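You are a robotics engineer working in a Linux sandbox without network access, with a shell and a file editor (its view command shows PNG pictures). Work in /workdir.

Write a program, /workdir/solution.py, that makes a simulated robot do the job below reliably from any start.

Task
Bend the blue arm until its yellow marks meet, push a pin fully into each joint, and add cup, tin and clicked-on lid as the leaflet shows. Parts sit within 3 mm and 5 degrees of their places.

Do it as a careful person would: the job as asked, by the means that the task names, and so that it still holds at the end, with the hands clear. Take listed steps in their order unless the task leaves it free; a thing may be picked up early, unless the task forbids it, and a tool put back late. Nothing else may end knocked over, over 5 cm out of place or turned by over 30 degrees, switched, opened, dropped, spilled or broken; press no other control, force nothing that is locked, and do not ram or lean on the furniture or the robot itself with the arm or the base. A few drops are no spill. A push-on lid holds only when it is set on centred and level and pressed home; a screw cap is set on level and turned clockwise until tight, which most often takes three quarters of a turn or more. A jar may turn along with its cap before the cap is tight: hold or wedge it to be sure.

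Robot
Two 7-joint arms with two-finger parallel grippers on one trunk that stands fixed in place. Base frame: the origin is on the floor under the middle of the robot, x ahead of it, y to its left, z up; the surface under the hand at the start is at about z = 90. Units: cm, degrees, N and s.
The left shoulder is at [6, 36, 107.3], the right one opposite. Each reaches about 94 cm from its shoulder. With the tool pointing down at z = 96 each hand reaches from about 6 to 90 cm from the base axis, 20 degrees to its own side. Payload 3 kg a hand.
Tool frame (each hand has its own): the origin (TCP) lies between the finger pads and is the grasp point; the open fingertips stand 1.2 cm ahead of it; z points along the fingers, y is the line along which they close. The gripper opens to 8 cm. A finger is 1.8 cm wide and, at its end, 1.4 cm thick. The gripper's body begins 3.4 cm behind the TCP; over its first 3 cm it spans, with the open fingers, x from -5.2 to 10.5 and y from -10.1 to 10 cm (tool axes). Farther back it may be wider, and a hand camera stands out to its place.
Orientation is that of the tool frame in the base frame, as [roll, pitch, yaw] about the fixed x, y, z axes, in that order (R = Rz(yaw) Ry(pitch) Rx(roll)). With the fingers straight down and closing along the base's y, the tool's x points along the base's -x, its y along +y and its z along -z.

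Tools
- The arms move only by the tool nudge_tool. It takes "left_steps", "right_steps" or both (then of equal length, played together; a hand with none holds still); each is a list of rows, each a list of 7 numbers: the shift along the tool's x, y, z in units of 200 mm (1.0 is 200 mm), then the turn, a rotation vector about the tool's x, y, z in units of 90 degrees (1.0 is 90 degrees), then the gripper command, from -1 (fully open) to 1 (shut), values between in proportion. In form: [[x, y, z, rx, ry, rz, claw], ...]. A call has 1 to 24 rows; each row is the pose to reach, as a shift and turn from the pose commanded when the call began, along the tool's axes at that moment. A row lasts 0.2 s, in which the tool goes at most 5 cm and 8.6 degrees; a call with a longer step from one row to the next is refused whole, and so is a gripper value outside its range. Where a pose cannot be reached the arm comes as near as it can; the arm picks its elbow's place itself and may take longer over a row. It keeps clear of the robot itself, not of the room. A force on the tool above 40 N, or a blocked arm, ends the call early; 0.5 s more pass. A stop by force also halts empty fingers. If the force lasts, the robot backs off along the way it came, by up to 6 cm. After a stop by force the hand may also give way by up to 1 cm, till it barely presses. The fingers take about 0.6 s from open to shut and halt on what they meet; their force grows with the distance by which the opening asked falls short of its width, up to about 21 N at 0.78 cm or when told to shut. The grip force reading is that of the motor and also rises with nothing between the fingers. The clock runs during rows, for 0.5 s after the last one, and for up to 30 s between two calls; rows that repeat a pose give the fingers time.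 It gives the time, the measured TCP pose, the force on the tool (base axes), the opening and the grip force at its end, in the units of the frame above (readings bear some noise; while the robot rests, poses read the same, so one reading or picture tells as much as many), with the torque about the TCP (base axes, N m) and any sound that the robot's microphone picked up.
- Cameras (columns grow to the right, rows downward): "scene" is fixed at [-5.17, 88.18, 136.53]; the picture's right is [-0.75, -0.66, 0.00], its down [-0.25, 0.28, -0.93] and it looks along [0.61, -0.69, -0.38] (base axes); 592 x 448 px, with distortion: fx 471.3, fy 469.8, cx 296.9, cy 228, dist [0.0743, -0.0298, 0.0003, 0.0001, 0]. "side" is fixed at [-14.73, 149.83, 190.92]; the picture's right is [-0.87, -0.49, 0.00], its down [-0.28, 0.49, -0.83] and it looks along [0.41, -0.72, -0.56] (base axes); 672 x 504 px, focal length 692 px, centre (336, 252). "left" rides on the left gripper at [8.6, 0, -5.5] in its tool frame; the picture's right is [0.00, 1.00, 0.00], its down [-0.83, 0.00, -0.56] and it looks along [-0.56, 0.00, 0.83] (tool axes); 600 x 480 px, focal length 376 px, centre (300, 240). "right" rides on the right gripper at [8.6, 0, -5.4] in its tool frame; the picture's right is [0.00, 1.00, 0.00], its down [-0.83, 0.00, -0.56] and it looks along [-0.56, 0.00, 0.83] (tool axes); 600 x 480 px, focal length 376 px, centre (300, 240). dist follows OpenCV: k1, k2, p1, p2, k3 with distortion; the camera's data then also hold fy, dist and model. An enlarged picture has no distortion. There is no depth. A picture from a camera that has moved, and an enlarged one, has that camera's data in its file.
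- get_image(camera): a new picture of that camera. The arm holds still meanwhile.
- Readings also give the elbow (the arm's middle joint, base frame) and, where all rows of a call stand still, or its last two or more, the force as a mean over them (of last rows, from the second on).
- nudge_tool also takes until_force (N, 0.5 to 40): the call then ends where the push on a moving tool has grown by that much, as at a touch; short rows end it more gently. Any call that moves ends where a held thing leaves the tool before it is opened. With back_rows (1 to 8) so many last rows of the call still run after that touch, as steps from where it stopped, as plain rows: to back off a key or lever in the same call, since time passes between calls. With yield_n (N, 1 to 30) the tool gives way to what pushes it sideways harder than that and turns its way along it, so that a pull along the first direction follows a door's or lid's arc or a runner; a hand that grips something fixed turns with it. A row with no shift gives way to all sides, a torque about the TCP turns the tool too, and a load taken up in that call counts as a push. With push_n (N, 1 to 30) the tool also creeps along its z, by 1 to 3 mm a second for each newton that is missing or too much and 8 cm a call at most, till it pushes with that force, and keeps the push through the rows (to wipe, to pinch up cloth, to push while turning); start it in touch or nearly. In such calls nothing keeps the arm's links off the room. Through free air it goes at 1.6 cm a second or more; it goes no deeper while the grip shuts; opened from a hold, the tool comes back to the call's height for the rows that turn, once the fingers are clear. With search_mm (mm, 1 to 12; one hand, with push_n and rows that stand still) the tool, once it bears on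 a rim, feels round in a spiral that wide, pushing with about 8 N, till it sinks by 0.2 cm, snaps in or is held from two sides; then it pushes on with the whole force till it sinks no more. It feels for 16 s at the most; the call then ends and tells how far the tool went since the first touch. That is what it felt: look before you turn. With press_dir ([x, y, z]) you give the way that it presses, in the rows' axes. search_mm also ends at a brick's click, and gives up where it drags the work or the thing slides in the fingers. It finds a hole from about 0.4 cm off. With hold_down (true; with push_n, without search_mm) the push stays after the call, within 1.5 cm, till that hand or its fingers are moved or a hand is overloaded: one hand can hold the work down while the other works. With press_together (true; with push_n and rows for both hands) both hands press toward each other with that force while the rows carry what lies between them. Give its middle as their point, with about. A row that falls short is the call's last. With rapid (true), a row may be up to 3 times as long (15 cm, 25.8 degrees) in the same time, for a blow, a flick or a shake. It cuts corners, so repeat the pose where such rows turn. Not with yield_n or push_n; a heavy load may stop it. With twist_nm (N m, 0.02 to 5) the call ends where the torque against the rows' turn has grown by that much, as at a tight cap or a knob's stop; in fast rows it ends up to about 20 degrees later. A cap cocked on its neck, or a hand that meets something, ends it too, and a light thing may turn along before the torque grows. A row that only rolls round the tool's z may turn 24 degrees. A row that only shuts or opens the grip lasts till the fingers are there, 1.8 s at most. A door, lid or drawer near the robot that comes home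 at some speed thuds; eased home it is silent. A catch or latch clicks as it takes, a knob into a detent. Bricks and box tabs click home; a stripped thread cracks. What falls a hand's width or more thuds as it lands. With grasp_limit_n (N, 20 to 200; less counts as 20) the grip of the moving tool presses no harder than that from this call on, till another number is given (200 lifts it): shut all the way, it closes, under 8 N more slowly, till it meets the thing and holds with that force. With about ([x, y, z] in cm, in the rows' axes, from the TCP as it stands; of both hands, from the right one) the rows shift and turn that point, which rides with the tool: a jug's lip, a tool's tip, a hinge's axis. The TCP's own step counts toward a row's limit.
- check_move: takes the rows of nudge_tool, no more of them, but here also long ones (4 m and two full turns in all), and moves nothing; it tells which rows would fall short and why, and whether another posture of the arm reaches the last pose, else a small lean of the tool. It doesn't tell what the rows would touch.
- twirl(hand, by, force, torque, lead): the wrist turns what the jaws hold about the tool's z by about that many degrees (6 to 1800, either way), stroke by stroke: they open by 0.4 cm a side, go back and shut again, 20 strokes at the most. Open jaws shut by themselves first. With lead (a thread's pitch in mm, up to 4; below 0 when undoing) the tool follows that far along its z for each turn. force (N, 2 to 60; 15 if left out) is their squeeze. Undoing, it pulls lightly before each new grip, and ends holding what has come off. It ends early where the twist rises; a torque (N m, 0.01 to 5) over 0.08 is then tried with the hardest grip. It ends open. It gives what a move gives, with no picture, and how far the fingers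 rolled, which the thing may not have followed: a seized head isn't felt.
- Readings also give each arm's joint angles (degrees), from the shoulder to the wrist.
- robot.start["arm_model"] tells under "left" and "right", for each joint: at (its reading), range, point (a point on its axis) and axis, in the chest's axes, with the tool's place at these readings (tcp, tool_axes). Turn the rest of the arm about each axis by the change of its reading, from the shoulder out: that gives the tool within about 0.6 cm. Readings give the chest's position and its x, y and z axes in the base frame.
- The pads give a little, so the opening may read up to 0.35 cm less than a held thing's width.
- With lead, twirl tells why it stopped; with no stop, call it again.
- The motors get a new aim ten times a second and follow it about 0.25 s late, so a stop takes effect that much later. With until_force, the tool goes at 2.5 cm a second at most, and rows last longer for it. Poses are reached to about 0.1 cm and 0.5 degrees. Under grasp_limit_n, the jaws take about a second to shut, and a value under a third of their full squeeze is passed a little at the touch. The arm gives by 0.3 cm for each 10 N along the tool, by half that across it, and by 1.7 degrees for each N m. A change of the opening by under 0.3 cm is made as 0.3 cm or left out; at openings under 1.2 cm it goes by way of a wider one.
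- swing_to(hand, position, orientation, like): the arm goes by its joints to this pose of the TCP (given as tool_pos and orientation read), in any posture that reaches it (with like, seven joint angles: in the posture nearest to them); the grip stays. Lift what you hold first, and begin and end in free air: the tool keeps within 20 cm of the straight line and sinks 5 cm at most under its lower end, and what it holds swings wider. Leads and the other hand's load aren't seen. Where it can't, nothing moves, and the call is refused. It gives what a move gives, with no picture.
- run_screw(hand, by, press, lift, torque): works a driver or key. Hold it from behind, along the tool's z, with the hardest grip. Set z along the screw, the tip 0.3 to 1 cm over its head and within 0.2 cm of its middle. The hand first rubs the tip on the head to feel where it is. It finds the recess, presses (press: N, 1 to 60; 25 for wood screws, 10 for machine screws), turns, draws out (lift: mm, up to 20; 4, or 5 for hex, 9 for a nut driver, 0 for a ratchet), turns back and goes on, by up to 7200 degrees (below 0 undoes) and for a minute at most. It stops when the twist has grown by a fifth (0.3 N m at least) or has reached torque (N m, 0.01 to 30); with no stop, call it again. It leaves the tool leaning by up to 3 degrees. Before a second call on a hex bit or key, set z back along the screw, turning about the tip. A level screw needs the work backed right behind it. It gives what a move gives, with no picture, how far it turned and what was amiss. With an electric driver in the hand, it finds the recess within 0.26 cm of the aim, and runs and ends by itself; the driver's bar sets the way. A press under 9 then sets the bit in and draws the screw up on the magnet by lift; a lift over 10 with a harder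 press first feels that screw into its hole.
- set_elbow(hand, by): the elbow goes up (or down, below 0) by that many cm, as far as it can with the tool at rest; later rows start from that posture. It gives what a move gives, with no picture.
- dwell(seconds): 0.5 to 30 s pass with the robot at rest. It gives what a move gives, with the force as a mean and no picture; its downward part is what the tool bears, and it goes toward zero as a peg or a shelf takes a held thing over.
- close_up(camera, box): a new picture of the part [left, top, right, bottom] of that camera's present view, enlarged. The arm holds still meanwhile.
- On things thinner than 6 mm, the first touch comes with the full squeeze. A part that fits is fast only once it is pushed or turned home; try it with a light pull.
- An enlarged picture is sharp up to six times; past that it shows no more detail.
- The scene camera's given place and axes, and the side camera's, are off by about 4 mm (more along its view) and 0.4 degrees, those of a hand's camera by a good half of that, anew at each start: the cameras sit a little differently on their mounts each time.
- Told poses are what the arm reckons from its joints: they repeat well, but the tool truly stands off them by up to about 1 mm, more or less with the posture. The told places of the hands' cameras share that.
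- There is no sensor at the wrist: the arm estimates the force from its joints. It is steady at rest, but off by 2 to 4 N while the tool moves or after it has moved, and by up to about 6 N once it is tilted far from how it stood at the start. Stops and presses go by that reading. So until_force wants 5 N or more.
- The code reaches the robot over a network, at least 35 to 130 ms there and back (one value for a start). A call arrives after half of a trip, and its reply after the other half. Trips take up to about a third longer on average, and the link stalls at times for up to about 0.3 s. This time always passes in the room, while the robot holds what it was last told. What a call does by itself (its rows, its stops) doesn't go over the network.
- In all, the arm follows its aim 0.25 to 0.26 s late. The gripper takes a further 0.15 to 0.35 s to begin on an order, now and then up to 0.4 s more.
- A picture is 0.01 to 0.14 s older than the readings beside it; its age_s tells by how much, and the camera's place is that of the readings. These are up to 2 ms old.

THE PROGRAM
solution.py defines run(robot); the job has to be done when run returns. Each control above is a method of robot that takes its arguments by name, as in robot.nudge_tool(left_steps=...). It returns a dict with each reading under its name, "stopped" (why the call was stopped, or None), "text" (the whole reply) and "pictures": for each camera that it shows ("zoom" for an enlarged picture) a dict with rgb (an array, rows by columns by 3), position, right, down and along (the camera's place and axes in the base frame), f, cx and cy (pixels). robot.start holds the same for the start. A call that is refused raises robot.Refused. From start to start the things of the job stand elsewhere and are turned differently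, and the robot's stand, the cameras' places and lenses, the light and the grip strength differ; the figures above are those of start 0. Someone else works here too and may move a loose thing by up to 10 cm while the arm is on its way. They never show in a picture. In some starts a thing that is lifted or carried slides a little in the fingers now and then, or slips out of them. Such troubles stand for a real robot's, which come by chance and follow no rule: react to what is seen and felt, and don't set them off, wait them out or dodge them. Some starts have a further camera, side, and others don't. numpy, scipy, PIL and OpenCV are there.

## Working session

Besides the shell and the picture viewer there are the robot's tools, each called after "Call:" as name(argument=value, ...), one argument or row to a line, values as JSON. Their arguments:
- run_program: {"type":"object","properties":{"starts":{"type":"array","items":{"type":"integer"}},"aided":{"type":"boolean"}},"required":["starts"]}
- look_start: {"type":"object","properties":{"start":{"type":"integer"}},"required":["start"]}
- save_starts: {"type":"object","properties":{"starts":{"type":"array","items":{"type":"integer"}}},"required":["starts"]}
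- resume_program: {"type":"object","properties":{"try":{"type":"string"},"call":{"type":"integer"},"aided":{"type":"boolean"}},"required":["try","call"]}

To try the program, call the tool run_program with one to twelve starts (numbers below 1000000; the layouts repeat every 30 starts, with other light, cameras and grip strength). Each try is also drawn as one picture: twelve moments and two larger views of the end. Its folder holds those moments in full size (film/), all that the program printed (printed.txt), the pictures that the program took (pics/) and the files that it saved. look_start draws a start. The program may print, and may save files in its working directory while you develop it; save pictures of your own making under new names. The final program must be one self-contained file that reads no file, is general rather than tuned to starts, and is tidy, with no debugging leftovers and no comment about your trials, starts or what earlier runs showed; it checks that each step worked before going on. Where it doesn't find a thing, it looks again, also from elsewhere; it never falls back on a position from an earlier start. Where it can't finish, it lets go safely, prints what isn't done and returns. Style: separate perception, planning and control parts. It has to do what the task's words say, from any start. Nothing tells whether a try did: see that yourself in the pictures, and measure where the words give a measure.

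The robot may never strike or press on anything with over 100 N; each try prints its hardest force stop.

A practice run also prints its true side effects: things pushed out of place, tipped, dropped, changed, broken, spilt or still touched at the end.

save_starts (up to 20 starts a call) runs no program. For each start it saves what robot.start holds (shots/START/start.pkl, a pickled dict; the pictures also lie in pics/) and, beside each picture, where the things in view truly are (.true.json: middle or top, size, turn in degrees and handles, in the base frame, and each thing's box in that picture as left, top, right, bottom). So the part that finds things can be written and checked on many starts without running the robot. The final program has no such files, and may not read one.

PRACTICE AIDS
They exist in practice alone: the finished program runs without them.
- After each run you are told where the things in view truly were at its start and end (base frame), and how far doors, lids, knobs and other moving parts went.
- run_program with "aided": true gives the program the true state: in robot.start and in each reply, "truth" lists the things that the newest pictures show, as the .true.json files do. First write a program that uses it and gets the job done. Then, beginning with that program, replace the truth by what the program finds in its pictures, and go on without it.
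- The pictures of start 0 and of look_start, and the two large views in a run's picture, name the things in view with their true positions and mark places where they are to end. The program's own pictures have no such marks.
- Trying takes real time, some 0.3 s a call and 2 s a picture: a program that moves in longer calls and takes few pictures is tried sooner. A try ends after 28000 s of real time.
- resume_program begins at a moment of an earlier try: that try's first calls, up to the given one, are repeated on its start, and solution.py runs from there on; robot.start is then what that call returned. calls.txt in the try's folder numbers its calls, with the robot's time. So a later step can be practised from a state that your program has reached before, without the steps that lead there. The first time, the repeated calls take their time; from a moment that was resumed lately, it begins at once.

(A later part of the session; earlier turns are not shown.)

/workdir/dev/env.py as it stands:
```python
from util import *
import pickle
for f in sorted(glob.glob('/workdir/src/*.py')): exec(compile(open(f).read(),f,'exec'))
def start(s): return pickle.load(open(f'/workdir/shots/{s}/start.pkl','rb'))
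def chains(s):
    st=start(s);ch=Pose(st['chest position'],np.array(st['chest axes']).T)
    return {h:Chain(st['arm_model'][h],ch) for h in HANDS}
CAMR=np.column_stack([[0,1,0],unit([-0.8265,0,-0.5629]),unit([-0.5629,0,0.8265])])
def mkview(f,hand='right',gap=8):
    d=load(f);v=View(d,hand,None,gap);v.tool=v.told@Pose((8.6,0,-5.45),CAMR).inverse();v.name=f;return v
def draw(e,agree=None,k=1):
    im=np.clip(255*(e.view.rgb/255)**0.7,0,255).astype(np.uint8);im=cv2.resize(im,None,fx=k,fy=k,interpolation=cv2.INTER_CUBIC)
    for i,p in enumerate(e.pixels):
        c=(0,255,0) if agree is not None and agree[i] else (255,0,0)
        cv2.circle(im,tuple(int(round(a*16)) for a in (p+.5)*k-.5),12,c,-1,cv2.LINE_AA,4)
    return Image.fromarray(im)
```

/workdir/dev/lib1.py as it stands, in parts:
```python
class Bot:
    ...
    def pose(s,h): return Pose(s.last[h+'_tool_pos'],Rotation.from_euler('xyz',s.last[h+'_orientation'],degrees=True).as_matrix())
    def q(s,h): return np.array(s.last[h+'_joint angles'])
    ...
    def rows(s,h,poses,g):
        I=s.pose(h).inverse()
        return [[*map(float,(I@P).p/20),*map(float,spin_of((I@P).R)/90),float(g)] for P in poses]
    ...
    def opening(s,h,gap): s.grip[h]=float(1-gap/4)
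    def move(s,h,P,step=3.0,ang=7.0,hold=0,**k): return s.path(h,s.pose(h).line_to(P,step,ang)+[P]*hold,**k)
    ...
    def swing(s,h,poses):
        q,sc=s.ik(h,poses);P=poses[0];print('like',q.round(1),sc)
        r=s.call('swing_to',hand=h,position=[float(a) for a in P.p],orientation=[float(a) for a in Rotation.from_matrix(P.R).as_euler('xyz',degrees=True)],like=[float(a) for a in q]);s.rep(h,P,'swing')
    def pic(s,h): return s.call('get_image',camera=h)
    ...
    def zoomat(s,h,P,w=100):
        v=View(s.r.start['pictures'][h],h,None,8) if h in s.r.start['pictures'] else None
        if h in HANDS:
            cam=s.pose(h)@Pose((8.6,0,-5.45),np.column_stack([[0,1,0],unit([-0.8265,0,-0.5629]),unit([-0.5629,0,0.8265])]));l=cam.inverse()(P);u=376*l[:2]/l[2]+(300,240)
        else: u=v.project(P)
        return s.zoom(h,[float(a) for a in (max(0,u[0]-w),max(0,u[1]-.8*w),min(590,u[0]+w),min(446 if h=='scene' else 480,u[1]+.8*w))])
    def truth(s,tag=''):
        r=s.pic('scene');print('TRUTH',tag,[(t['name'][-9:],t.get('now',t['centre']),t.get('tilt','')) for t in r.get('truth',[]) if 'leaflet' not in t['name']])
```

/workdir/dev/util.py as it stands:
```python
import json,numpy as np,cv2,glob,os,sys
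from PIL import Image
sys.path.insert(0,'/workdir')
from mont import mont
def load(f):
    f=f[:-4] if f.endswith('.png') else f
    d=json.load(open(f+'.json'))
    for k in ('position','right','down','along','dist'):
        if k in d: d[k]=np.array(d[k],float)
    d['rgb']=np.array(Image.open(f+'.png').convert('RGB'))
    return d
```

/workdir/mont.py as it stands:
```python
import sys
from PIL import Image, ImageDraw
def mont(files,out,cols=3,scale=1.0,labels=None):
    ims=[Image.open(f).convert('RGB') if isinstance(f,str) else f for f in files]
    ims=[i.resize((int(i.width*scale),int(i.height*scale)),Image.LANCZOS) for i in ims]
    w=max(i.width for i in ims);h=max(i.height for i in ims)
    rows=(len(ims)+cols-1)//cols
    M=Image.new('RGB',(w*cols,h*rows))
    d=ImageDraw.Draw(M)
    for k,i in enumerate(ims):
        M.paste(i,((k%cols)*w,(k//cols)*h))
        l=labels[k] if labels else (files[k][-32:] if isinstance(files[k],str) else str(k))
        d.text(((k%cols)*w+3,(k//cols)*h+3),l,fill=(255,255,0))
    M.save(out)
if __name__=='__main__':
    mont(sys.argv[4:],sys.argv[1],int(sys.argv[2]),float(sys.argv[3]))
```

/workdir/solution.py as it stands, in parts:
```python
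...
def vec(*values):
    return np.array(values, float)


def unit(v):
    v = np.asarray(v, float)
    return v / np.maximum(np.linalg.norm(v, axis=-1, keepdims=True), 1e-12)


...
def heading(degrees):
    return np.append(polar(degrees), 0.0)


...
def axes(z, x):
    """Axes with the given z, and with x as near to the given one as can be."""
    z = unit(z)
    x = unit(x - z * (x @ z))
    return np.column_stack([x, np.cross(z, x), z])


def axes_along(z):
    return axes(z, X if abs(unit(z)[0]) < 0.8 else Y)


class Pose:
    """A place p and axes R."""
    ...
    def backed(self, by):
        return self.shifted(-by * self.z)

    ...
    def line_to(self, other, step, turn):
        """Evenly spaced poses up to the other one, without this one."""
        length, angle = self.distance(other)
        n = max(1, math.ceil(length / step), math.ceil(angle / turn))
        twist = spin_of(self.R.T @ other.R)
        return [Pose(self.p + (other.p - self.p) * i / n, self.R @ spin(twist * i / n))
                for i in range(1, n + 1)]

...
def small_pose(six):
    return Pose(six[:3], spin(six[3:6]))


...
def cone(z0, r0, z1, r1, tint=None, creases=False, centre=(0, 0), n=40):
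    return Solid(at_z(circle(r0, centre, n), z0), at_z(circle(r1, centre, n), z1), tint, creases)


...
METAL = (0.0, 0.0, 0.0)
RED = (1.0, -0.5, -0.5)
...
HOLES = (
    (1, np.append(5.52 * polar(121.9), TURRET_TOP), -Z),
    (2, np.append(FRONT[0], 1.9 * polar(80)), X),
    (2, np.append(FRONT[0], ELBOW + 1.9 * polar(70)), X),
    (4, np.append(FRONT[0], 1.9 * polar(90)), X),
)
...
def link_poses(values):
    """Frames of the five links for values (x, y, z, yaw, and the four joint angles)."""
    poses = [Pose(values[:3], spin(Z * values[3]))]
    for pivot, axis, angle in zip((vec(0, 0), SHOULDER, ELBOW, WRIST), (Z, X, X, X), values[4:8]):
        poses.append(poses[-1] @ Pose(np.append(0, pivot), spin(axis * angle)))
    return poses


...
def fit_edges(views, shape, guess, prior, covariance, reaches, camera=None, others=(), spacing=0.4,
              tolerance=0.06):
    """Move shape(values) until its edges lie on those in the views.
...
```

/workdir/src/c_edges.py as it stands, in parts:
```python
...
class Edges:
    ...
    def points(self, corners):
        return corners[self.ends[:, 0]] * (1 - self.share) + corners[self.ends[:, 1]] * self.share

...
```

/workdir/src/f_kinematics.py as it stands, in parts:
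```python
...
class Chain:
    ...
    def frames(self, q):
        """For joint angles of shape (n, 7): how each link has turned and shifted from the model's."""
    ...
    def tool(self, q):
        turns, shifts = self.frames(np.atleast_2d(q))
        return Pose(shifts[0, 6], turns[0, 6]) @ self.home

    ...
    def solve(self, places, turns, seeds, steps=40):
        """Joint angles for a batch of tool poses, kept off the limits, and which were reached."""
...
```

View /workdir/runs/005_start1/film.png

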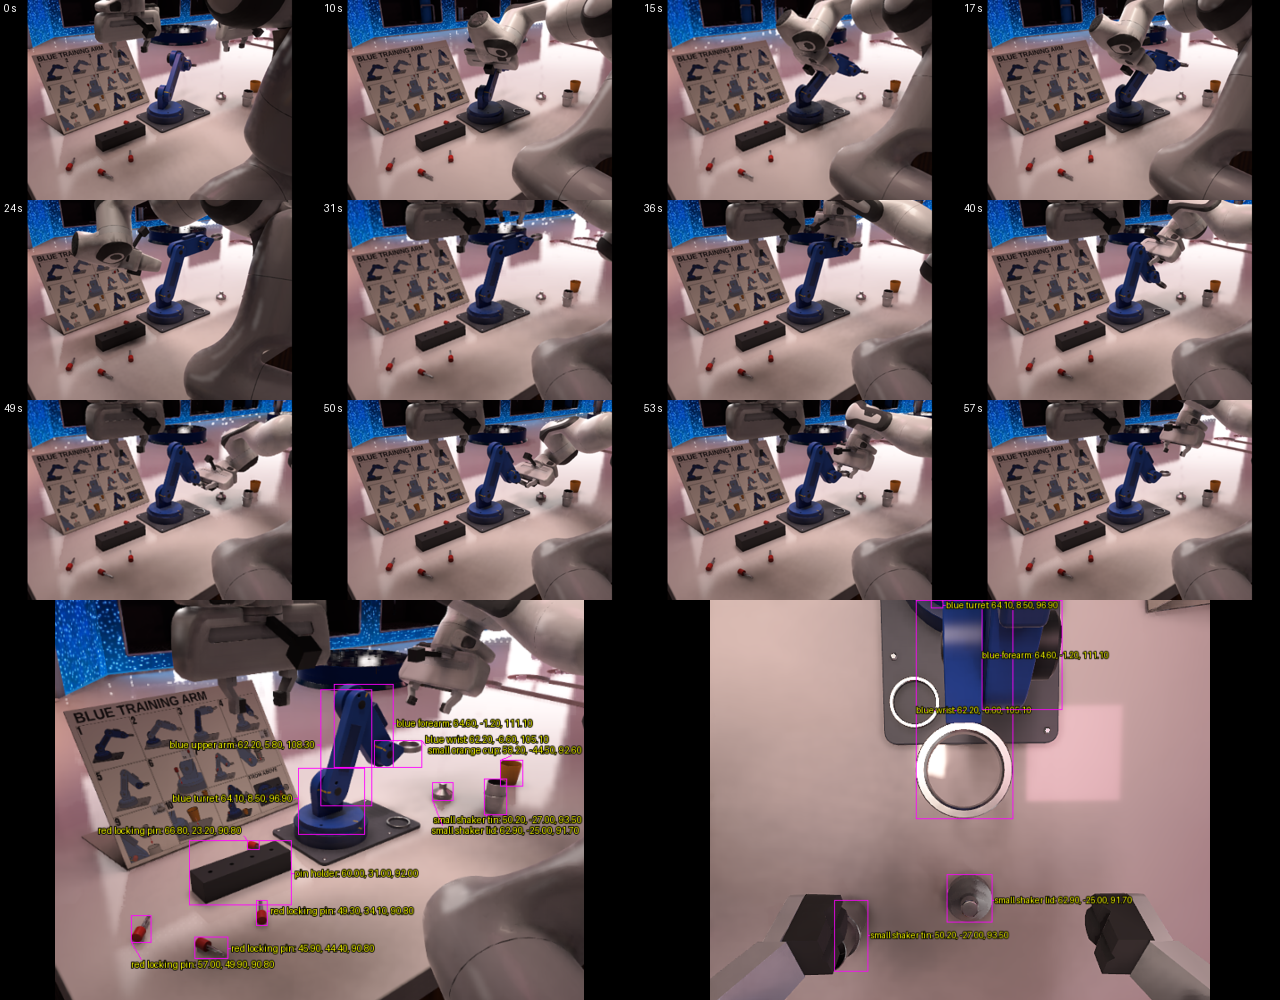

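```bash
cd /workdir; cat > dev/e4.py <<'E'
def run(robot):
    b=Bot(robot)
    print(robot.start.keys())
    D=np.diag([-1.,1,-1])
    b.swing('right',[Pose((45,-30,125),D)])
    c=vec(49.3,34.1,90.8);u=heading(-120+90)
    G=Pose(c+0.9*u+Z*0.55,axes(-Z,u))
    b.opening('left',4)
    b.swing('left',[G.backed(15),G]);b.move('left',G.backed(12),hold=1);b.pic('left');b.zoomat('left',c,70)
    b.move('left',G.backed(3));b.move('left',G,step=1,hold=1);b.pic('left');b.zoomat('left',c,130)
    b.opening('left',0);b.move('left',G,hold=3);b.pic('left')
    b.move('left',G.backed(15));b.pic('left');b.truth()
    H=vec(42,0,118);u=unit(vec(0,1,-1));za=unit(vec(0,-1,-1))
    A=Pose(H+2.7*u-0.55*za,axes(za,u))
    b.swing('left',[A]);b.move('left',A,hold=1)
    b.opening('right',4)
    B=Pose(H-0.5*u,axes(u,za))
    b.swing('right',[B.backed(8),B]);b.move('right',B.backed(8),hold=1);b.pic('right');b.zoomat('right',H,70);b.truth()
    for R in (axes(u,za),axes(u,X),axes(u,-X),axes(u,-za)):
        ps=b.pose('right').line_to(Pose(B.backed(8).p,R),5,30)+Pose(B.backed(8).p,R).line_to(Pose(B.p,R),1,10)
        print(len(ps),robot.check_move(right_steps=b.rows('right',ps,0))['text'])
    b.move('right',B,step=1,hold=1);b.pic('right');b.pic('left');b.zoomat('scene',H,50)
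    b.opening('right',0);b.move('right',B,hold=3)
    b.opening('left',3);b.move('left',A,hold=3)
    b.move('right',B.backed(8));b.pic('right');b.zoomat('right',B.backed(8)(Z*2),100);b.pic('left');b.zoomat('left',B.backed(8)(Z*2),100);b.truth()
E
cat src/*.py dev/lib1.py dev/e4.py > solution.py
```

```text
(no output)
```

Call:
resume_program(
  try="005_start1",
  call=41,
  aided=true,
)

```text
start 1: the program ran to its end; ended at 91 s after 37 calls; force stops 0; side effects: arm pin turret is still touched; picture: runs/006_start1/film.png
truly, at the start (base frame, cm): red locking pin middle [49.3, 34.1, 90.8], turned -120.0 degrees; red locking pin middle [66.8, 23.2, 90.8], turned 108.0 degrees; red locking pin middle [45.9, 44.4, 90.8], turned 107.0 degrees; red locking pin middle [57.0, 49.9, 90.8], turned -131.0 degrees; small shaker tin middle [50.2, -27.0, 93.5], turned 150.0 degrees; small orange cup middle [58.2, -44.5, 92.6], turned -43.0 degrees; small shaker lid middle [62.9, -25.0, 91.7], turned 82.0 degrees; blue forearm middle [74.1, -7.6, 108.7], turned to -60.0 degrees (shut -90.0, open 15.0); blue wrist middle [75.9, -15.6, 105.1], turned to 45.0 degrees (shut -45.0, open 75.0); blue upper arm middle [65.6, 2.4, 105.8], turned to 30.0 degrees (shut -30.0, open 45.0); pin holder middle [60.0, 31.0, 92.0], turned -90.0 degrees; blue turret middle [64.0, 8.8, 96.9], turned to 30.0 degrees (shut -45.0, open 60.0); leaflet middle [87.7, 25.7, 103.3], turned -83.0 degrees
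truly, at the end (base frame, cm): red locking pin middle [42.0, -4.4, 122.3], turned 0.0 degrees; red locking pin middle [66.8, 23.2, 90.8], turned 108.0 degrees; red locking pin middle [45.9, 44.4, 90.8], turned 107.0 degrees; red locking pin middle [57.0, 49.9, 90.8], turned -131.0 degrees; small shaker tin middle [50.2, -27.0, 93.5], turned 150.0 degrees; small orange cup middle [58.2, -44.5, 92.6], turned -43.0 degrees; small shaker lid middle [62.9, -25.0, 91.7], turned 82.0 degrees; blue upper arm middle [62.2, 5.8, 108.3], turned to -0.6 degrees (shut -30.0, open 45.0); blue forearm middle [64.6, -1.2, 111.1], turned to 0.5 degrees (shut -90.0, open 15.0); blue wrist middle [62.3, -6.6, 105.1], turned to -0.4 degrees (shut -45.0, open 75.0); blue turret middle [64.1, 8.5, 96.9], turned to 0.1 degrees (shut -45.0, open 60.0); pin holder middle [60.0, 31.0, 92.0], turned -90.0 degrees
truly, parts that move: blue forearm turns from -90 (shut) to 15 (open) degrees: -60 at the start, -60 to 0.5 on the way, 0.5 at the end; blue wrist turns from -45 (shut) to 75 (open) degrees: 45 at the start, -0.4 to 45 on the way, -0.4 at the end; blue upper arm turns from -30 (shut) to 45 (open) degrees: 30 at the start, -0.7 to 30 on the way, -0.6 at the end; blue turret turns from -45 (shut) to 60 (open) degrees: 30 at the start, -0.1 to 30.3 on the way, 0.1 at the end
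0.6, ''), ('lue wrist', -0.4, ''), ('e forearm', 0.5, '')]
like [ 82.3 -34.3 -42.2 142.4  19.5  35.  -63.9] 30.0
swing left t 76.6 at [ 41.96   2.25 116.5 ] err [-0.04 -0.05  0.02] 0.24 F [-0.4, -0.7, 0.2] T [0.18, 0.23, -0.05] gap 0.48 24.7 q [80.6, -33.2, -40.6, 142.2, 21.8, 35.6, -65.7]
 left t 77.7 at [ 42.03   2.35 116.51] err [0.03 0.05 0.03] 0.28 F [-1.6, -0.8, 1.0] T [0.24, 0.11, -0.02] gap 0.48 24.8 q [80.3, -33.3, -40.3, 142.3, 21.8, 35.3, -65.3]
like [ 125.8   60.2 -132.9  129.4   85.   109.3  -98. ] 30.0
swing right t 80.2 at [ 41.97  -5.96 123.97] err [-0.03  0.05 -0.04] 0.14 F [0.8, -3.0, 2.1] T [-0.09, 0.01, 0.12] gap 7.98 0.0 q [126.5, 59.8, -132.9, 129.6, 84.8, 108.6, -98.0]
 right t 81.7 at [ 42.04  -6.03 124.07] err [ 0.04 -0.02  0.06] 0.22 F [0.7, -2.4, 2.2] T [-0.17, 0.01, 0.11] gap 3.97 0.0 q [126.3, 59.6, -133.0, 129.5, 84.7, 108.6, -97.9]
TRUTH  [('cking pin', [42.1, 1.4, 116.7], 45), ('cking pin', [66.8, 23.2, 90.8], 90), ('cking pin', [45.9, 44.4, 90.8], 90), ('cking pin', [57.0, 49.9, 90.8], 90), ('haker tin', [50.2, -27.0, 93.5], 0), ('range cup', [58.2, -44.5, 92.6], 0), ('haker lid', [62.9, -25.0, 91.7], 0), ('upper arm', -0.6, ''), ('e forearm', 0.5, ''), ('lue wrist', -0.4, ''), ('ue turret', 0.1, ''), ('in holder', [60.0, 31.0, 92.0], 0)]
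10 every row is in reach
13 every row is in reach
12 every row is in reach
15 every row is in reach
 right t 85.5 at [ 41.97  -0.45 118.29] err [-0.03 -0.1  -0.06] 0.41 F [1.4, -1.3, 2.7] T [-0.2, -0.02, 0.23] gap 3.97 0.0 q [128.9, 62.9, -124.1, 132.4, 92.0, 102.1, -96.7]
 right t 87.4 at [ 42.04  -0.34 118.38] err [0.04 0.01 0.03] 0.6 F [2.1, -0.4, 2.2] T [-0.23, 0.05, 0.09] gap 1.49 25.2 q [128.9, 63.0, -124.1, 132.3, 92.2, 101.9, -97.4]
 left t 88.9 at [ 42.01   2.34 116.4 ] err [ 0.01  0.04 -0.08] 0.18 F [-2.6, 0.1, -0.5] T [0.0, -0.11, 0.2] gap 2.98 0.0 q [80.3, -33.3, -40.4, 142.4, 21.8, 35.2, -65.5]
 right t 90.1 at [ 42.    -6.   123.93] err [ 0.    0.01 -0.08] 0.13 F [1.0, -1.8, 1.4] T [-0.19, 0.04, 0.08] gap 1.49 24.9 q [126.9, 59.3, -132.9, 129.6, 84.4, 108.1, -98.0]
TRUTH  [('cking pin', [42.0, -4.4, 122.3], 45), ('cking pin', [66.8, 23.2, 90.8], 90), ('cking pin', [45.9, 44.4, 90.8], 90), ('cking pin', [57.0, 49.9, 90.8], 90), ('haker tin', [50.2, -27.0, 93.5], 0), ('range cup', [58.2, -44.5, 92.6], 0), ('haker lid', [62.9, -25.0, 91.7], 0), ('upper arm', -0.6, ''), ('e forearm', 0.5, ''), ('lue wrist', -0.4, ''), ('ue turret', 0.1, ''), ('in holder', [60.0, 31.0, 92.0], 0)]
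```

```bash
cd /workdir; grep -v TRUTH runs/006_start1/printed.txt | cut -c1-200 | head -12; cd runs/006_start1/pics; ls *.png | tr '\n' ' '; python3 /workdir/mont.py /tmp/m.png 4 0.8 $(ls *.png | grep -v "scene\|side\|^000" | tail -15); tail -3 ../calls.txt
```

```text
dict_keys(['stopped', 'text', 't', 'left_tool_pos', 'left_orientation', 'left_force', 'left_ft_torque', 'left_finger_gap', 'left_grip_force', 'left_joint angles', 'left_elbow', 'right_tool_pos', 'righ
like [ 108.9   56.3 -134.2  117.7   38.1  104.8  -30. ] 29.83021288573289
swing right t 59.8 at [ 44.95 -30.02 125.  ] err [-0.05 -0.02  0.  ] 0.22 F [0.6, -0.3, 0.1] T [0.1, 0.02, 0.05] gap 7.98 0.2 q [108.3, 56.7, -134.2, 117.7, 38.5, 105.3, -30.6]
like [  77.9  -47.3  -64.2  135.8  -43.3   74.8 -172.7] 30.0
swing left t 64.6 at [ 50.06  33.68 106.3 ] err [-0.02  0.03 -0.05] 0.25 F [2.4, -1.7, -0.4] T [0.06, 0.28, 0.0] gap 5.02 0.1 q [76.8, -45.7, -63.7, 136.0, -42.2, 73.7, -173.7]
 left t 65.7 at [ 50.06  33.6  103.41] err [-0.02 -0.05  0.06] 0.37 F [-1.6, -2.7, -1.4] T [0.24, -0.1, -0.05] gap 4.01 0.0 q [77.8, -44.7, -67.4, 138.3, -43.6, 69.7, -173.4]
 left t 67.5 at [50.15 33.68 94.34] err [ 0.07  0.03 -0.01] 0.22 F [0.0, -2.1, 0.3] T [0.11, 0.0, 0.09] gap 4.01 0.0 q [84.7, -40.7, -82.1, 143.4, -51.1, 56.1, -170.5]
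 left t 68.9 at [50.1  33.64 91.36] err [ 0.02 -0.01  0.01] 0.37 F [0.1, -2.3, -1.3] T [0.03, 0.1, 0.07] gap 4.01 0.0 q [88.7, -39.3, -88.5, 144.2, -53.9, 51.6, -169.2]
 left t 70.7 at [50.1  33.64 91.36] err [ 0.02 -0.01  0.01] 0.58 F [0.5, -1.5, -0.8] T [-0.05, 0.22, -0.05] gap 0.48 24.8 q [89.1, -39.4, -88.7, 143.8, -53.2, 52.2, -169.2]
 left t 72.5 at [ 49.99  33.65 106.36] err [-0.09  0.    0.01] 0.17 F [1.2, -2.5, -1.3] T [0.09, 0.1, -0.17] gap 0.48 24.9 q [76.4, -45.6, -63.5, 136.2, -41.7, 73.4, -174.0]
like [ 82.3 -34.3 -42.2 142.4  19.5  35.  -63.9] 30.0
swing left t 76.6 at [ 41.96   2.25 116.5 ] err [-0.04 -0.05  0.02] 0.24 F [-0.4, -0.7, 0.2] T [0.18, 0.23, -0.05] gap 0.48 24.7 q [80.6, -33.2, -40.6, 142.2, 21.8, 35.6, -65.7]
050_scene.png 055_left.png 056_zoom.png 059_left.png 060_zoom.png 063_left.png 065_left.png 066_scene.png 072_right.png 073_zoom.png 074_scene.png 080_right.png 081_left.png 082_zoom.png 087_right.png 088_zoom.png 089_left.png 090_zoom.png 091_scene.png 76 90.6 s get_image
77 90.7 s close_up
78 90.9 s get_image
```

View /tmp/m.png

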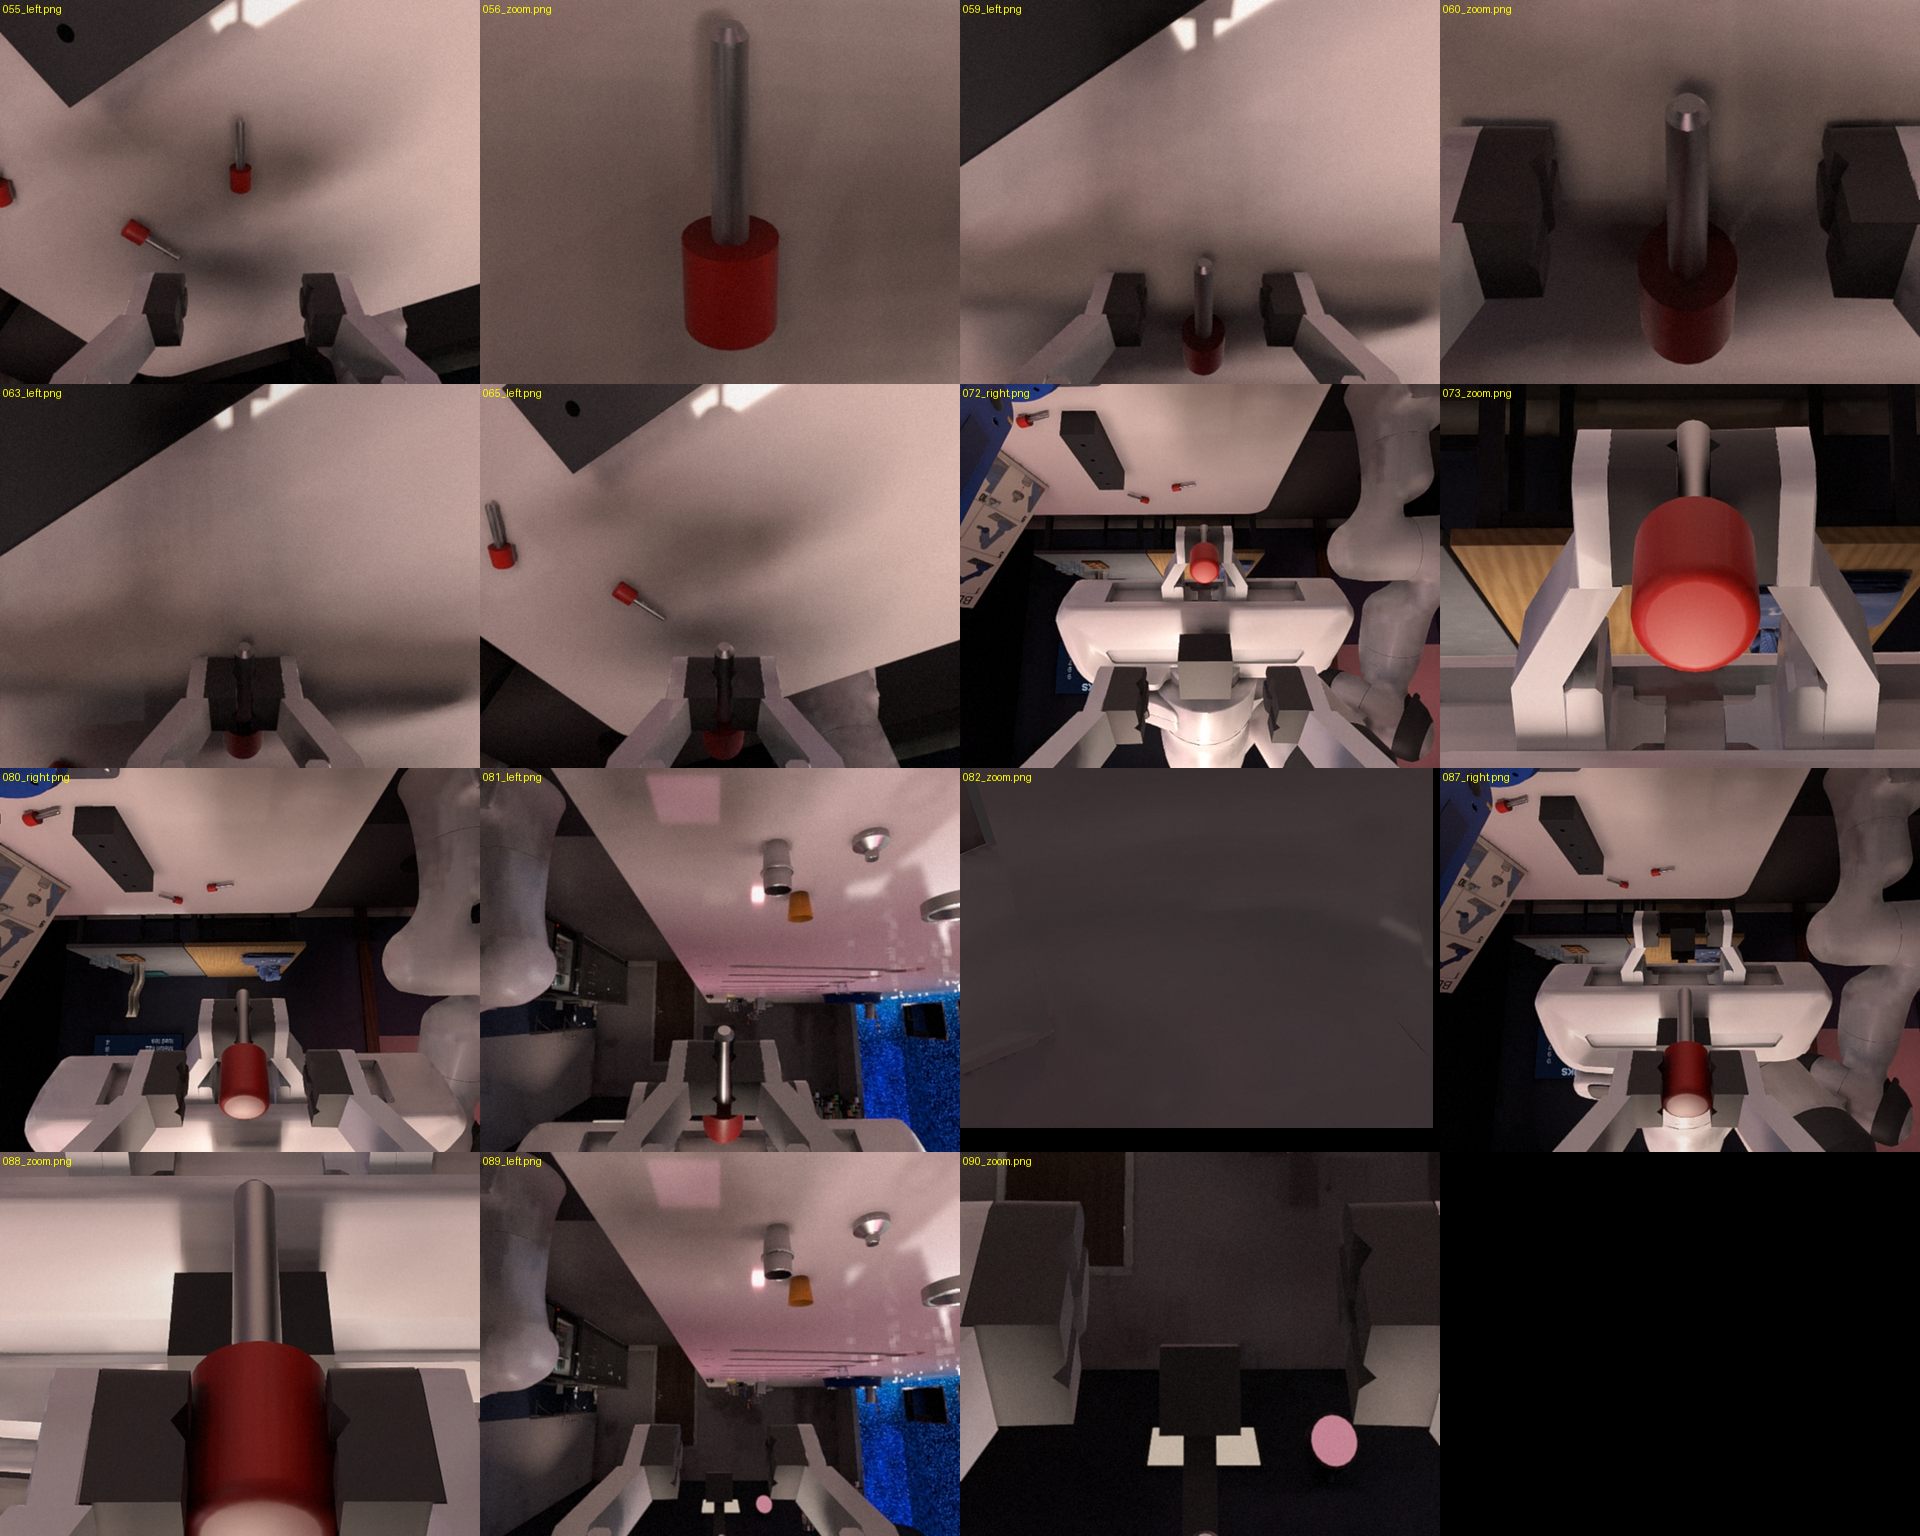

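```bash
cd /workdir; cat > dev/fitpin.py <<'E'
from env import *
B='/workdir/runs/006_start1/pics/'
m=np.load('cam.npy')[:6]
def pin(hr,hh,sr,tip,ch,tr,bv): return [cone(-hh+bv,hr,hh,hr,RED,n=24),cone(-hh,hr-bv,-hh+bv,hr,RED,n=24),cone(hh,sr,tip-ch,sr,METAL,n=24),cone(tip-ch,sr,tip,tr,METAL,n=24)]
views=[mkview(B+'073_zoom',gap=3.97),mkview(B+'080_right',gap=3.97)]
for v in views: v.camera=v.told@small_pose(m)
u=unit(vec(0,1,-1));P0=Pose(vec(42.05,1.4,116.7)-1.8*u,axes_along(u))
s0=[.8,.9,.3,4.5,.3,.15,.12]
g=np.r_[np.zeros(6),s0];cov=np.diag(np.r_[.3,.3,.3,3,3,.01,.002,.1,.05,.1,.1,.1,.05]**2)
F=fit_edges(views,lambda v:[(i,P0@small_pose(v)) for i in pin(*v[6:])],g,g,cov,[.3,.2,.15,.1,.05],spacing=.15)
print(F.quality,F.values.round(3));ims=[draw(e,a) for e,a in zip(F.edges,F.agree)]
views=[mkview(B+'056_zoom',gap=4),mkview(B+'060_zoom',gap=4)]
u=heading(-30);P0=Pose(vec(49.3,34.1,90.8)-1.8*u,axes_along(u))
g=np.r_[np.zeros(6),s0,np.zeros(3)];cov=np.diag(np.r_[.3,.3,.3,3,3,.01,.002,.1,.05,.1,.1,.1,.05,.3,.3,.3]**2)
F=fit_edges(views,lambda v:[(i,P0@small_pose(v)) for i in pin(*v[6:13])],g,g,cov,[.5,.3,.2,.15,.1,.05],spacing=.15,camera=lambda v,i:views[i].told@Pose(v[13:]))
print(F.quality,F.values.round(3));ims+=[draw(e,a) for e,a in zip(F.edges,F.agree)]
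mont(ims,'/tmp/m.png',4,.8)
E
cd dev; python3 fitpin.py; cd ..
cat > dev/e5.py <<'E'
def run(robot):
    b=Bot(robot);b.grip['right']=1.
    D=np.diag([-1.,1,-1])
    b.move('left',b.pose('left').backed(8))
    b.swing('left',[Pose((45,40,125),D)])
    L=link_poses([63.5,8.5,90,0,0,-0.6,0.5,-0.4])
    k,m,w=HOLES[1];M=L[k](m)
    G=Pose(M-5.0*X,axes(X,Z))
    b.swing('right',[G.backed(6),G,G.backed(-4)])
    b.move('right',G.backed(1.0),step=1.5,hold=2);b.pic('right');b.zoomat('right',M,90)
    b.move('right',G.backed(-3.9),step=0.3,until_force=10);b.pic('right');b.truth()
    b.move('right',G.backed(-4.2),step=0.3,until_force=15);b.pic('right');b.truth()
    b.move('right',G.backed(-4.6),step=0.3,until_force=15);b.pic('right');b.zoomat('right',M,90);b.truth()
    b.opening('right',3);b.move('right',b.pose('right'),hold=3);b.move('right',b.pose('right').backed(6));b.pic('right');b.zoomat('right',M,70);b.truth()
E
cat src/*.py dev/lib1.py dev/e5.py > solution.py
```

```text
0.9252336448598131 [ 0.015 -0.108  0.008 -0.262 -0.012  0.     0.799  0.894  0.24   4.566
  0.182  0.088  0.113]
0.9291784702549575 [-0.044 -0.384 -0.086 -1.704  0.175 -0.     0.799  0.9    0.298  4.489
  0.455 -0.009  0.093 -0.039 -0.118 -0.044]
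```

Call:
resume_program(
  try="006_start1",
  call=78,
  aided=true,
)

```text
start 1: the program crashed; ended at 95 s after 3 calls; force stops 0; side effects: arm pin turret is still touched; picture: runs/007_start1/film.png
truly, at the start (base frame, cm): red locking pin middle [49.3, 34.1, 90.8], turned -120.0 degrees; red locking pin middle [66.8, 23.2, 90.8], turned 108.0 degrees; red locking pin middle [45.9, 44.4, 90.8], turned 107.0 degrees; red locking pin middle [57.0, 49.9, 90.8], turned -131.0 degrees; small shaker tin middle [50.2, -27.0, 93.5], turned 150.0 degrees; small orange cup middle [58.2, -44.5, 92.6], turned -43.0 degrees; small shaker lid middle [62.9, -25.0, 91.7], turned 82.0 degrees; blue forearm middle [74.1, -7.6, 108.7], turned to -60.0 degrees (shut -90.0, open 15.0); blue wrist middle [75.9, -15.6, 105.1], turned to 45.0 degrees (shut -45.0, open 75.0); blue upper arm middle [65.6, 2.4, 105.8], turned to 30.0 degrees (shut -30.0, open 45.0); pin holder middle [60.0, 31.0, 92.0], turned -90.0 degrees; blue turret middle [64.0, 8.8, 96.9], turned to 30.0 degrees (shut -45.0, open 60.0); leaflet middle [87.7, 25.7, 103.3], turned -83.0 degrees
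truly, at the end (base frame, cm): red locking pin middle [42.0, -4.3, 122.3], turned 0.0 degrees; red locking pin middle [66.8, 23.2, 90.8], turned 108.0 degrees; red locking pin middle [45.9, 44.4, 90.8], turned 107.0 degrees; red locking pin middle [57.0, 49.9, 90.8], turned -131.0 degrees; small shaker tin middle [50.2, -27.0, 93.5], turned 150.0 degrees; small orange cup middle [58.2, -44.5, 92.6], turned -43.0 degrees; small shaker lid middle [62.9, -25.0, 91.7], turned 82.0 degrees; blue forearm middle [64.6, -1.2, 111.1], turned to 0.5 degrees (shut -90.0, open 15.0); blue wrist middle [62.3, -6.6, 105.1], turned to -0.4 degrees (shut -45.0, open 75.0); blue upper arm middle [62.2, 5.8, 108.3], turned to -0.6 degrees (shut -30.0, open 45.0); pin holder middle [60.0, 31.0, 92.0], turned -90.0 degrees; blue turret middle [64.1, 8.5, 96.9], turned to 0.1 degrees (shut -45.0, open 60.0)
truly, parts that move: blue forearm turns from -90 (shut) to 15 (open) degrees: -60 at the start, -60 to 0.5 on the way, 0.5 at the end; blue wrist turns from -45 (shut) to 75 (open) degrees: 45 at the start, -0.4 to 45 on the way, -0.4 at the end; blue upper arm turns from -30 (shut) to 45 (open) degrees: 30 at the start, -0.6 to 30 on the way, -0.6 at the end; blue turret turns from -45 (shut) to 60 (open) degrees: 30 at the start, 0.1 to 30 on the way, 0.1 at the end
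 left t 92.2 at [ 42.01   7.95 122.04] err [ 0.03 -0.04  0.01] 0.38 F [-4.1, -0.7, -1.1] T [-0.13, -0.19, 0.27] gap 7.98 0.1 q [72.9, -41.5, -37.6, 139.7, 14.8, 47.1, -61.0]
like [ 30.7 -33.8 -26.2 121.  -14.2  90.    8.5] 30.0
swing left t 94.7 at [ 44.96  40.03 125.02] err [-0.04  0.03  0.02] 0.14 F [0.3, 0.4, -0.9] T [-0.09, -0.17, -0.06] gap 7.98 0.1 q [29.9, -33.8, -25.6, 121.1, -13.9, 89.8, 8.3]
like [  55.3   16.2    4.4  126.7 -115.8   73.   -33.5] 30.0
Traceback (most recent call last):
  File "solution.py", line 653, in run
    b.swing('right',[G.backed(6),G,G.backed(-4)])
    ~~~~~~~^^^^^^^^^^^^^^^^^^^^^^^^^^^^^^^^^^^^^^
  File "solution.py", line 634, in swing
    r=s.call('swing_to',hand=h,position=[float(a) for a in P.p],orientation=[float(a) for a in Rotation.from_matrix(P.R).as_euler('xyz',degrees=True)],like=[float(a) for a in q]);s.rep(h,P,'swing')
  File "solution.py", line 606, in call
    r=getattr(s.r,name)(**k)
Refused: it found no way there; nothing moved
```

View /tmp/m.png

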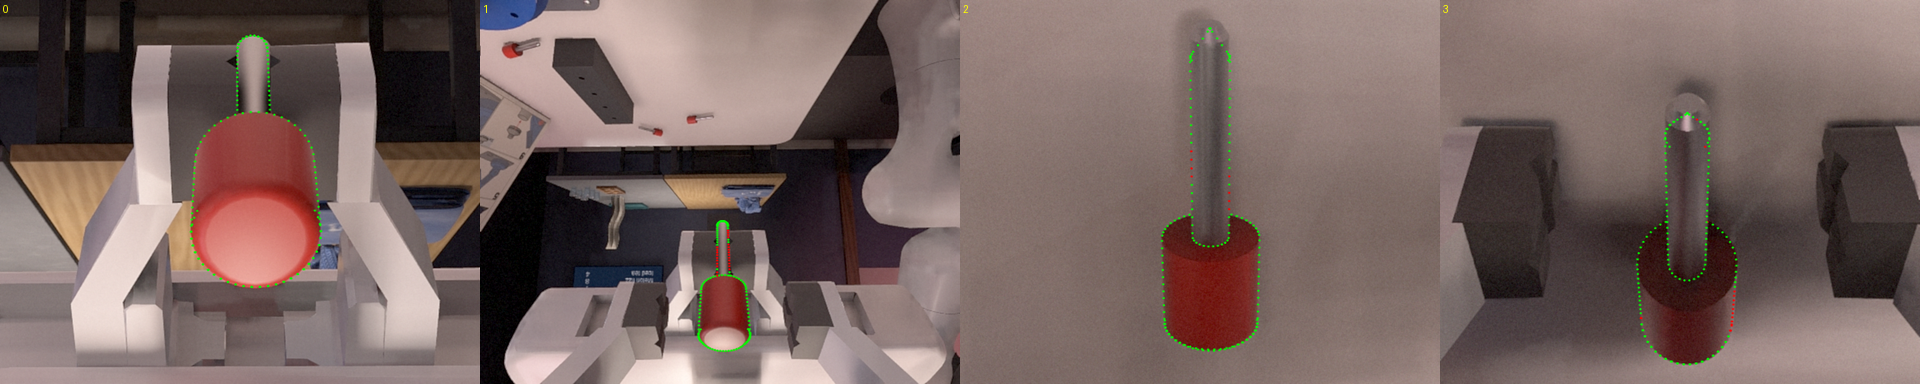

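```bash
cd /workdir/dev; cat > null1.py <<'E'
from env import *
C=chains(1)
pairs=[('left',[-74.4, -35.0, 82.4, 112.8, 76.4, 62.4, 101.2],[-87.7, -40.7, 100.4, 106.8, 85.2, 56.8, 99.2]),
('left',[-87.7, -40.7, 100.4, 106.8, 85.2, 56.8, 99.2],[-93.6, -34.3, 104.2, 104.5, 77.2, 75.0, 76.7]),
('left',[-95.0, -31.5, 105.0, 106.5, 80.8, 76.0, 73.1],[-104.5, -24.0, 109.8, 113.7, 95.2, 85.6, 60.1]),
('left',[-104.3, -23.9, 109.7, 113.7, 95.2, 85.5, 60.1],[-108.2, -19.6, 102.7, 114.0, 86.7, 93.2, 59.8]),
('right',[55.2, 55.9, -98.2, 34.3, 69.3, 123.2, 100.9],[72.6, 68.6, -110.0, 65.6, 71.6, 115.9, 88.1]),
('right',[76.0, 67.4, -108.1, 74.5, 75.6, 112.5, 85.6],[82.6, 56.4, -92.5, 105.5, 108.6, 103.7, 71.7]),
('right',[75.3, 53.8, -81.8, 118.2, 112.6, 108.9, 53.8],[84.9, 65.4, -98.8, 109.7, 91.0, 102.6, 66.2]),
('left',[77.8, -44.7, -67.4, 138.3, -43.6, 69.7, -173.4],[88.7, -39.3, -88.5, 144.2, -53.9, 51.6, -169.2]),
('right',[126.3, 59.6, -133.0, 129.5, 84.7, 108.6, -97.9],[128.9, 62.9, -124.1, 132.4, 92.0, 102.1, -96.7]),
('left',[22.3, -10.8, 18.6, 116.4, -10.1, 66.7, 63.1],[19.7, -6.5, 32.1, 129.7, -49.6, 55.8, 106.3]),
('right',[18.2, -11.3, 2.7, 106.8, 3.6, 67.7, -10.0],[61.7, -21.4, -33.1, 153.7, 30.9, -14.0, -39.5]),
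('right',[61.7, -21.4, -33.1, 153.7, 30.9, -14.0, -39.5],[45.0, -4.7, 12.0, 145.1, 71.1, -21.0, -50.8]),
('right',[45.0, -4.7, 12.0, 145.1, 71.1, -21.0, -50.8],[112.0, -17.2, -101.5, 137.4, -26.3, -13.6, 0.2]),
]
def elbow(c,q):
    R,p=c.frames(np.atleast_2d(q));return (p[:,3]+R[:,3]@c.points[3])[0]
for h,a,b in pairs:
    c=C[h];a=vec(*a);b=vec(*b);q=a[None]
    for P in c.tool(a).line_to(c.tool(b),.5,1): q,ok=c.solve(P.p[None],P.R[None],q,4)
    print(h,'pinv-actual',(q[0]-b).round(0),'elbow start',elbow(c,a).round(0),'actual',elbow(c,b).round(0),'pinv',elbow(c,q[0]).round(0))
E
python3 null1.py
```

```text
left pinv-actual [ 0. -1. -0. -0.  0.  0. -0.] elbow start [  9.  17. 134.] actual [ 13.  14. 130.] pinv [ 13.  14. 130.]
left pinv-actual [ 0. -0. -0. -0.  0.  0. -0.] elbow start [ 13.  14. 130.] actual [ 15.  17. 132.] pinv [ 15.  17. 132.]
left pinv-actual [-0.  0.  0. -0. -0. -0. -0.] elbow start [ 16.  18. 133.] actual [ 17.  23. 135.] pinv [ 17.  23. 135.]
left pinv-actual [-0.  1.  1.  0. -0. -0.  0.] elbow start [ 17.  23. 135.] actual [ 17.  27. 136.] pinv [ 17.  27. 137.]
right pinv-actual [ 1. -4.  5.  0. -6. -3.  1.] elbow start [ 27. -20. 126.] actual [ 22. -11. 121.] pinv [ 21. -12. 123.]
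right pinv-actual [ 0. -0.  0. -0. -0. -0. -0.] elbow start [ 20. -11. 122.] actual [ 18. -11. 125.] pinv [ 18. -11. 125.]
right pinv-actual [ 0. -0.  0. -0. -0. -0. -0.] elbow start [ 21. -13. 125.] actual [ 17.  -9. 122.] pinv [ 17.  -9. 122.]
left pinv-actual [-0.  0.  0.  0.  0. -0. -0.] elbow start [  9.  57. 132.] actual [ 14.  56. 132.] pinv [ 14.  56. 132.]
right pinv-actual [-0.  0.  0.  0.  0.  0.  0.] elbow start [ -4. -13. 128.] actual [ -5. -11. 126.] pinv [ -5. -11. 126.]
left pinv-actual [ 1.  0. -0. -0. -0.  0.  0.] elbow start [  7.  33. 140.] actual [  8.  31. 139.] pinv [  8.  31. 139.]
right pinv-actual [-1.  0.  0.  0. -3.  0.  2.] elbow start [  8. -35. 140.] actual [  8. -43. 139.] pinv [  7. -43. 139.]
right pinv-actual [ 4.  0. -4. -0.  0. -0. -1.] elbow start [  8. -43. 139.] actual [  9. -31. 139.] pinv [  9. -31. 139.]
right pinv-actual [-0. -0.  0.  0.  1.  0. -1.] elbow start [  9. -31. 139.] actual [ 18. -43. 137.] pinv [ 18. -43. 137.]
```

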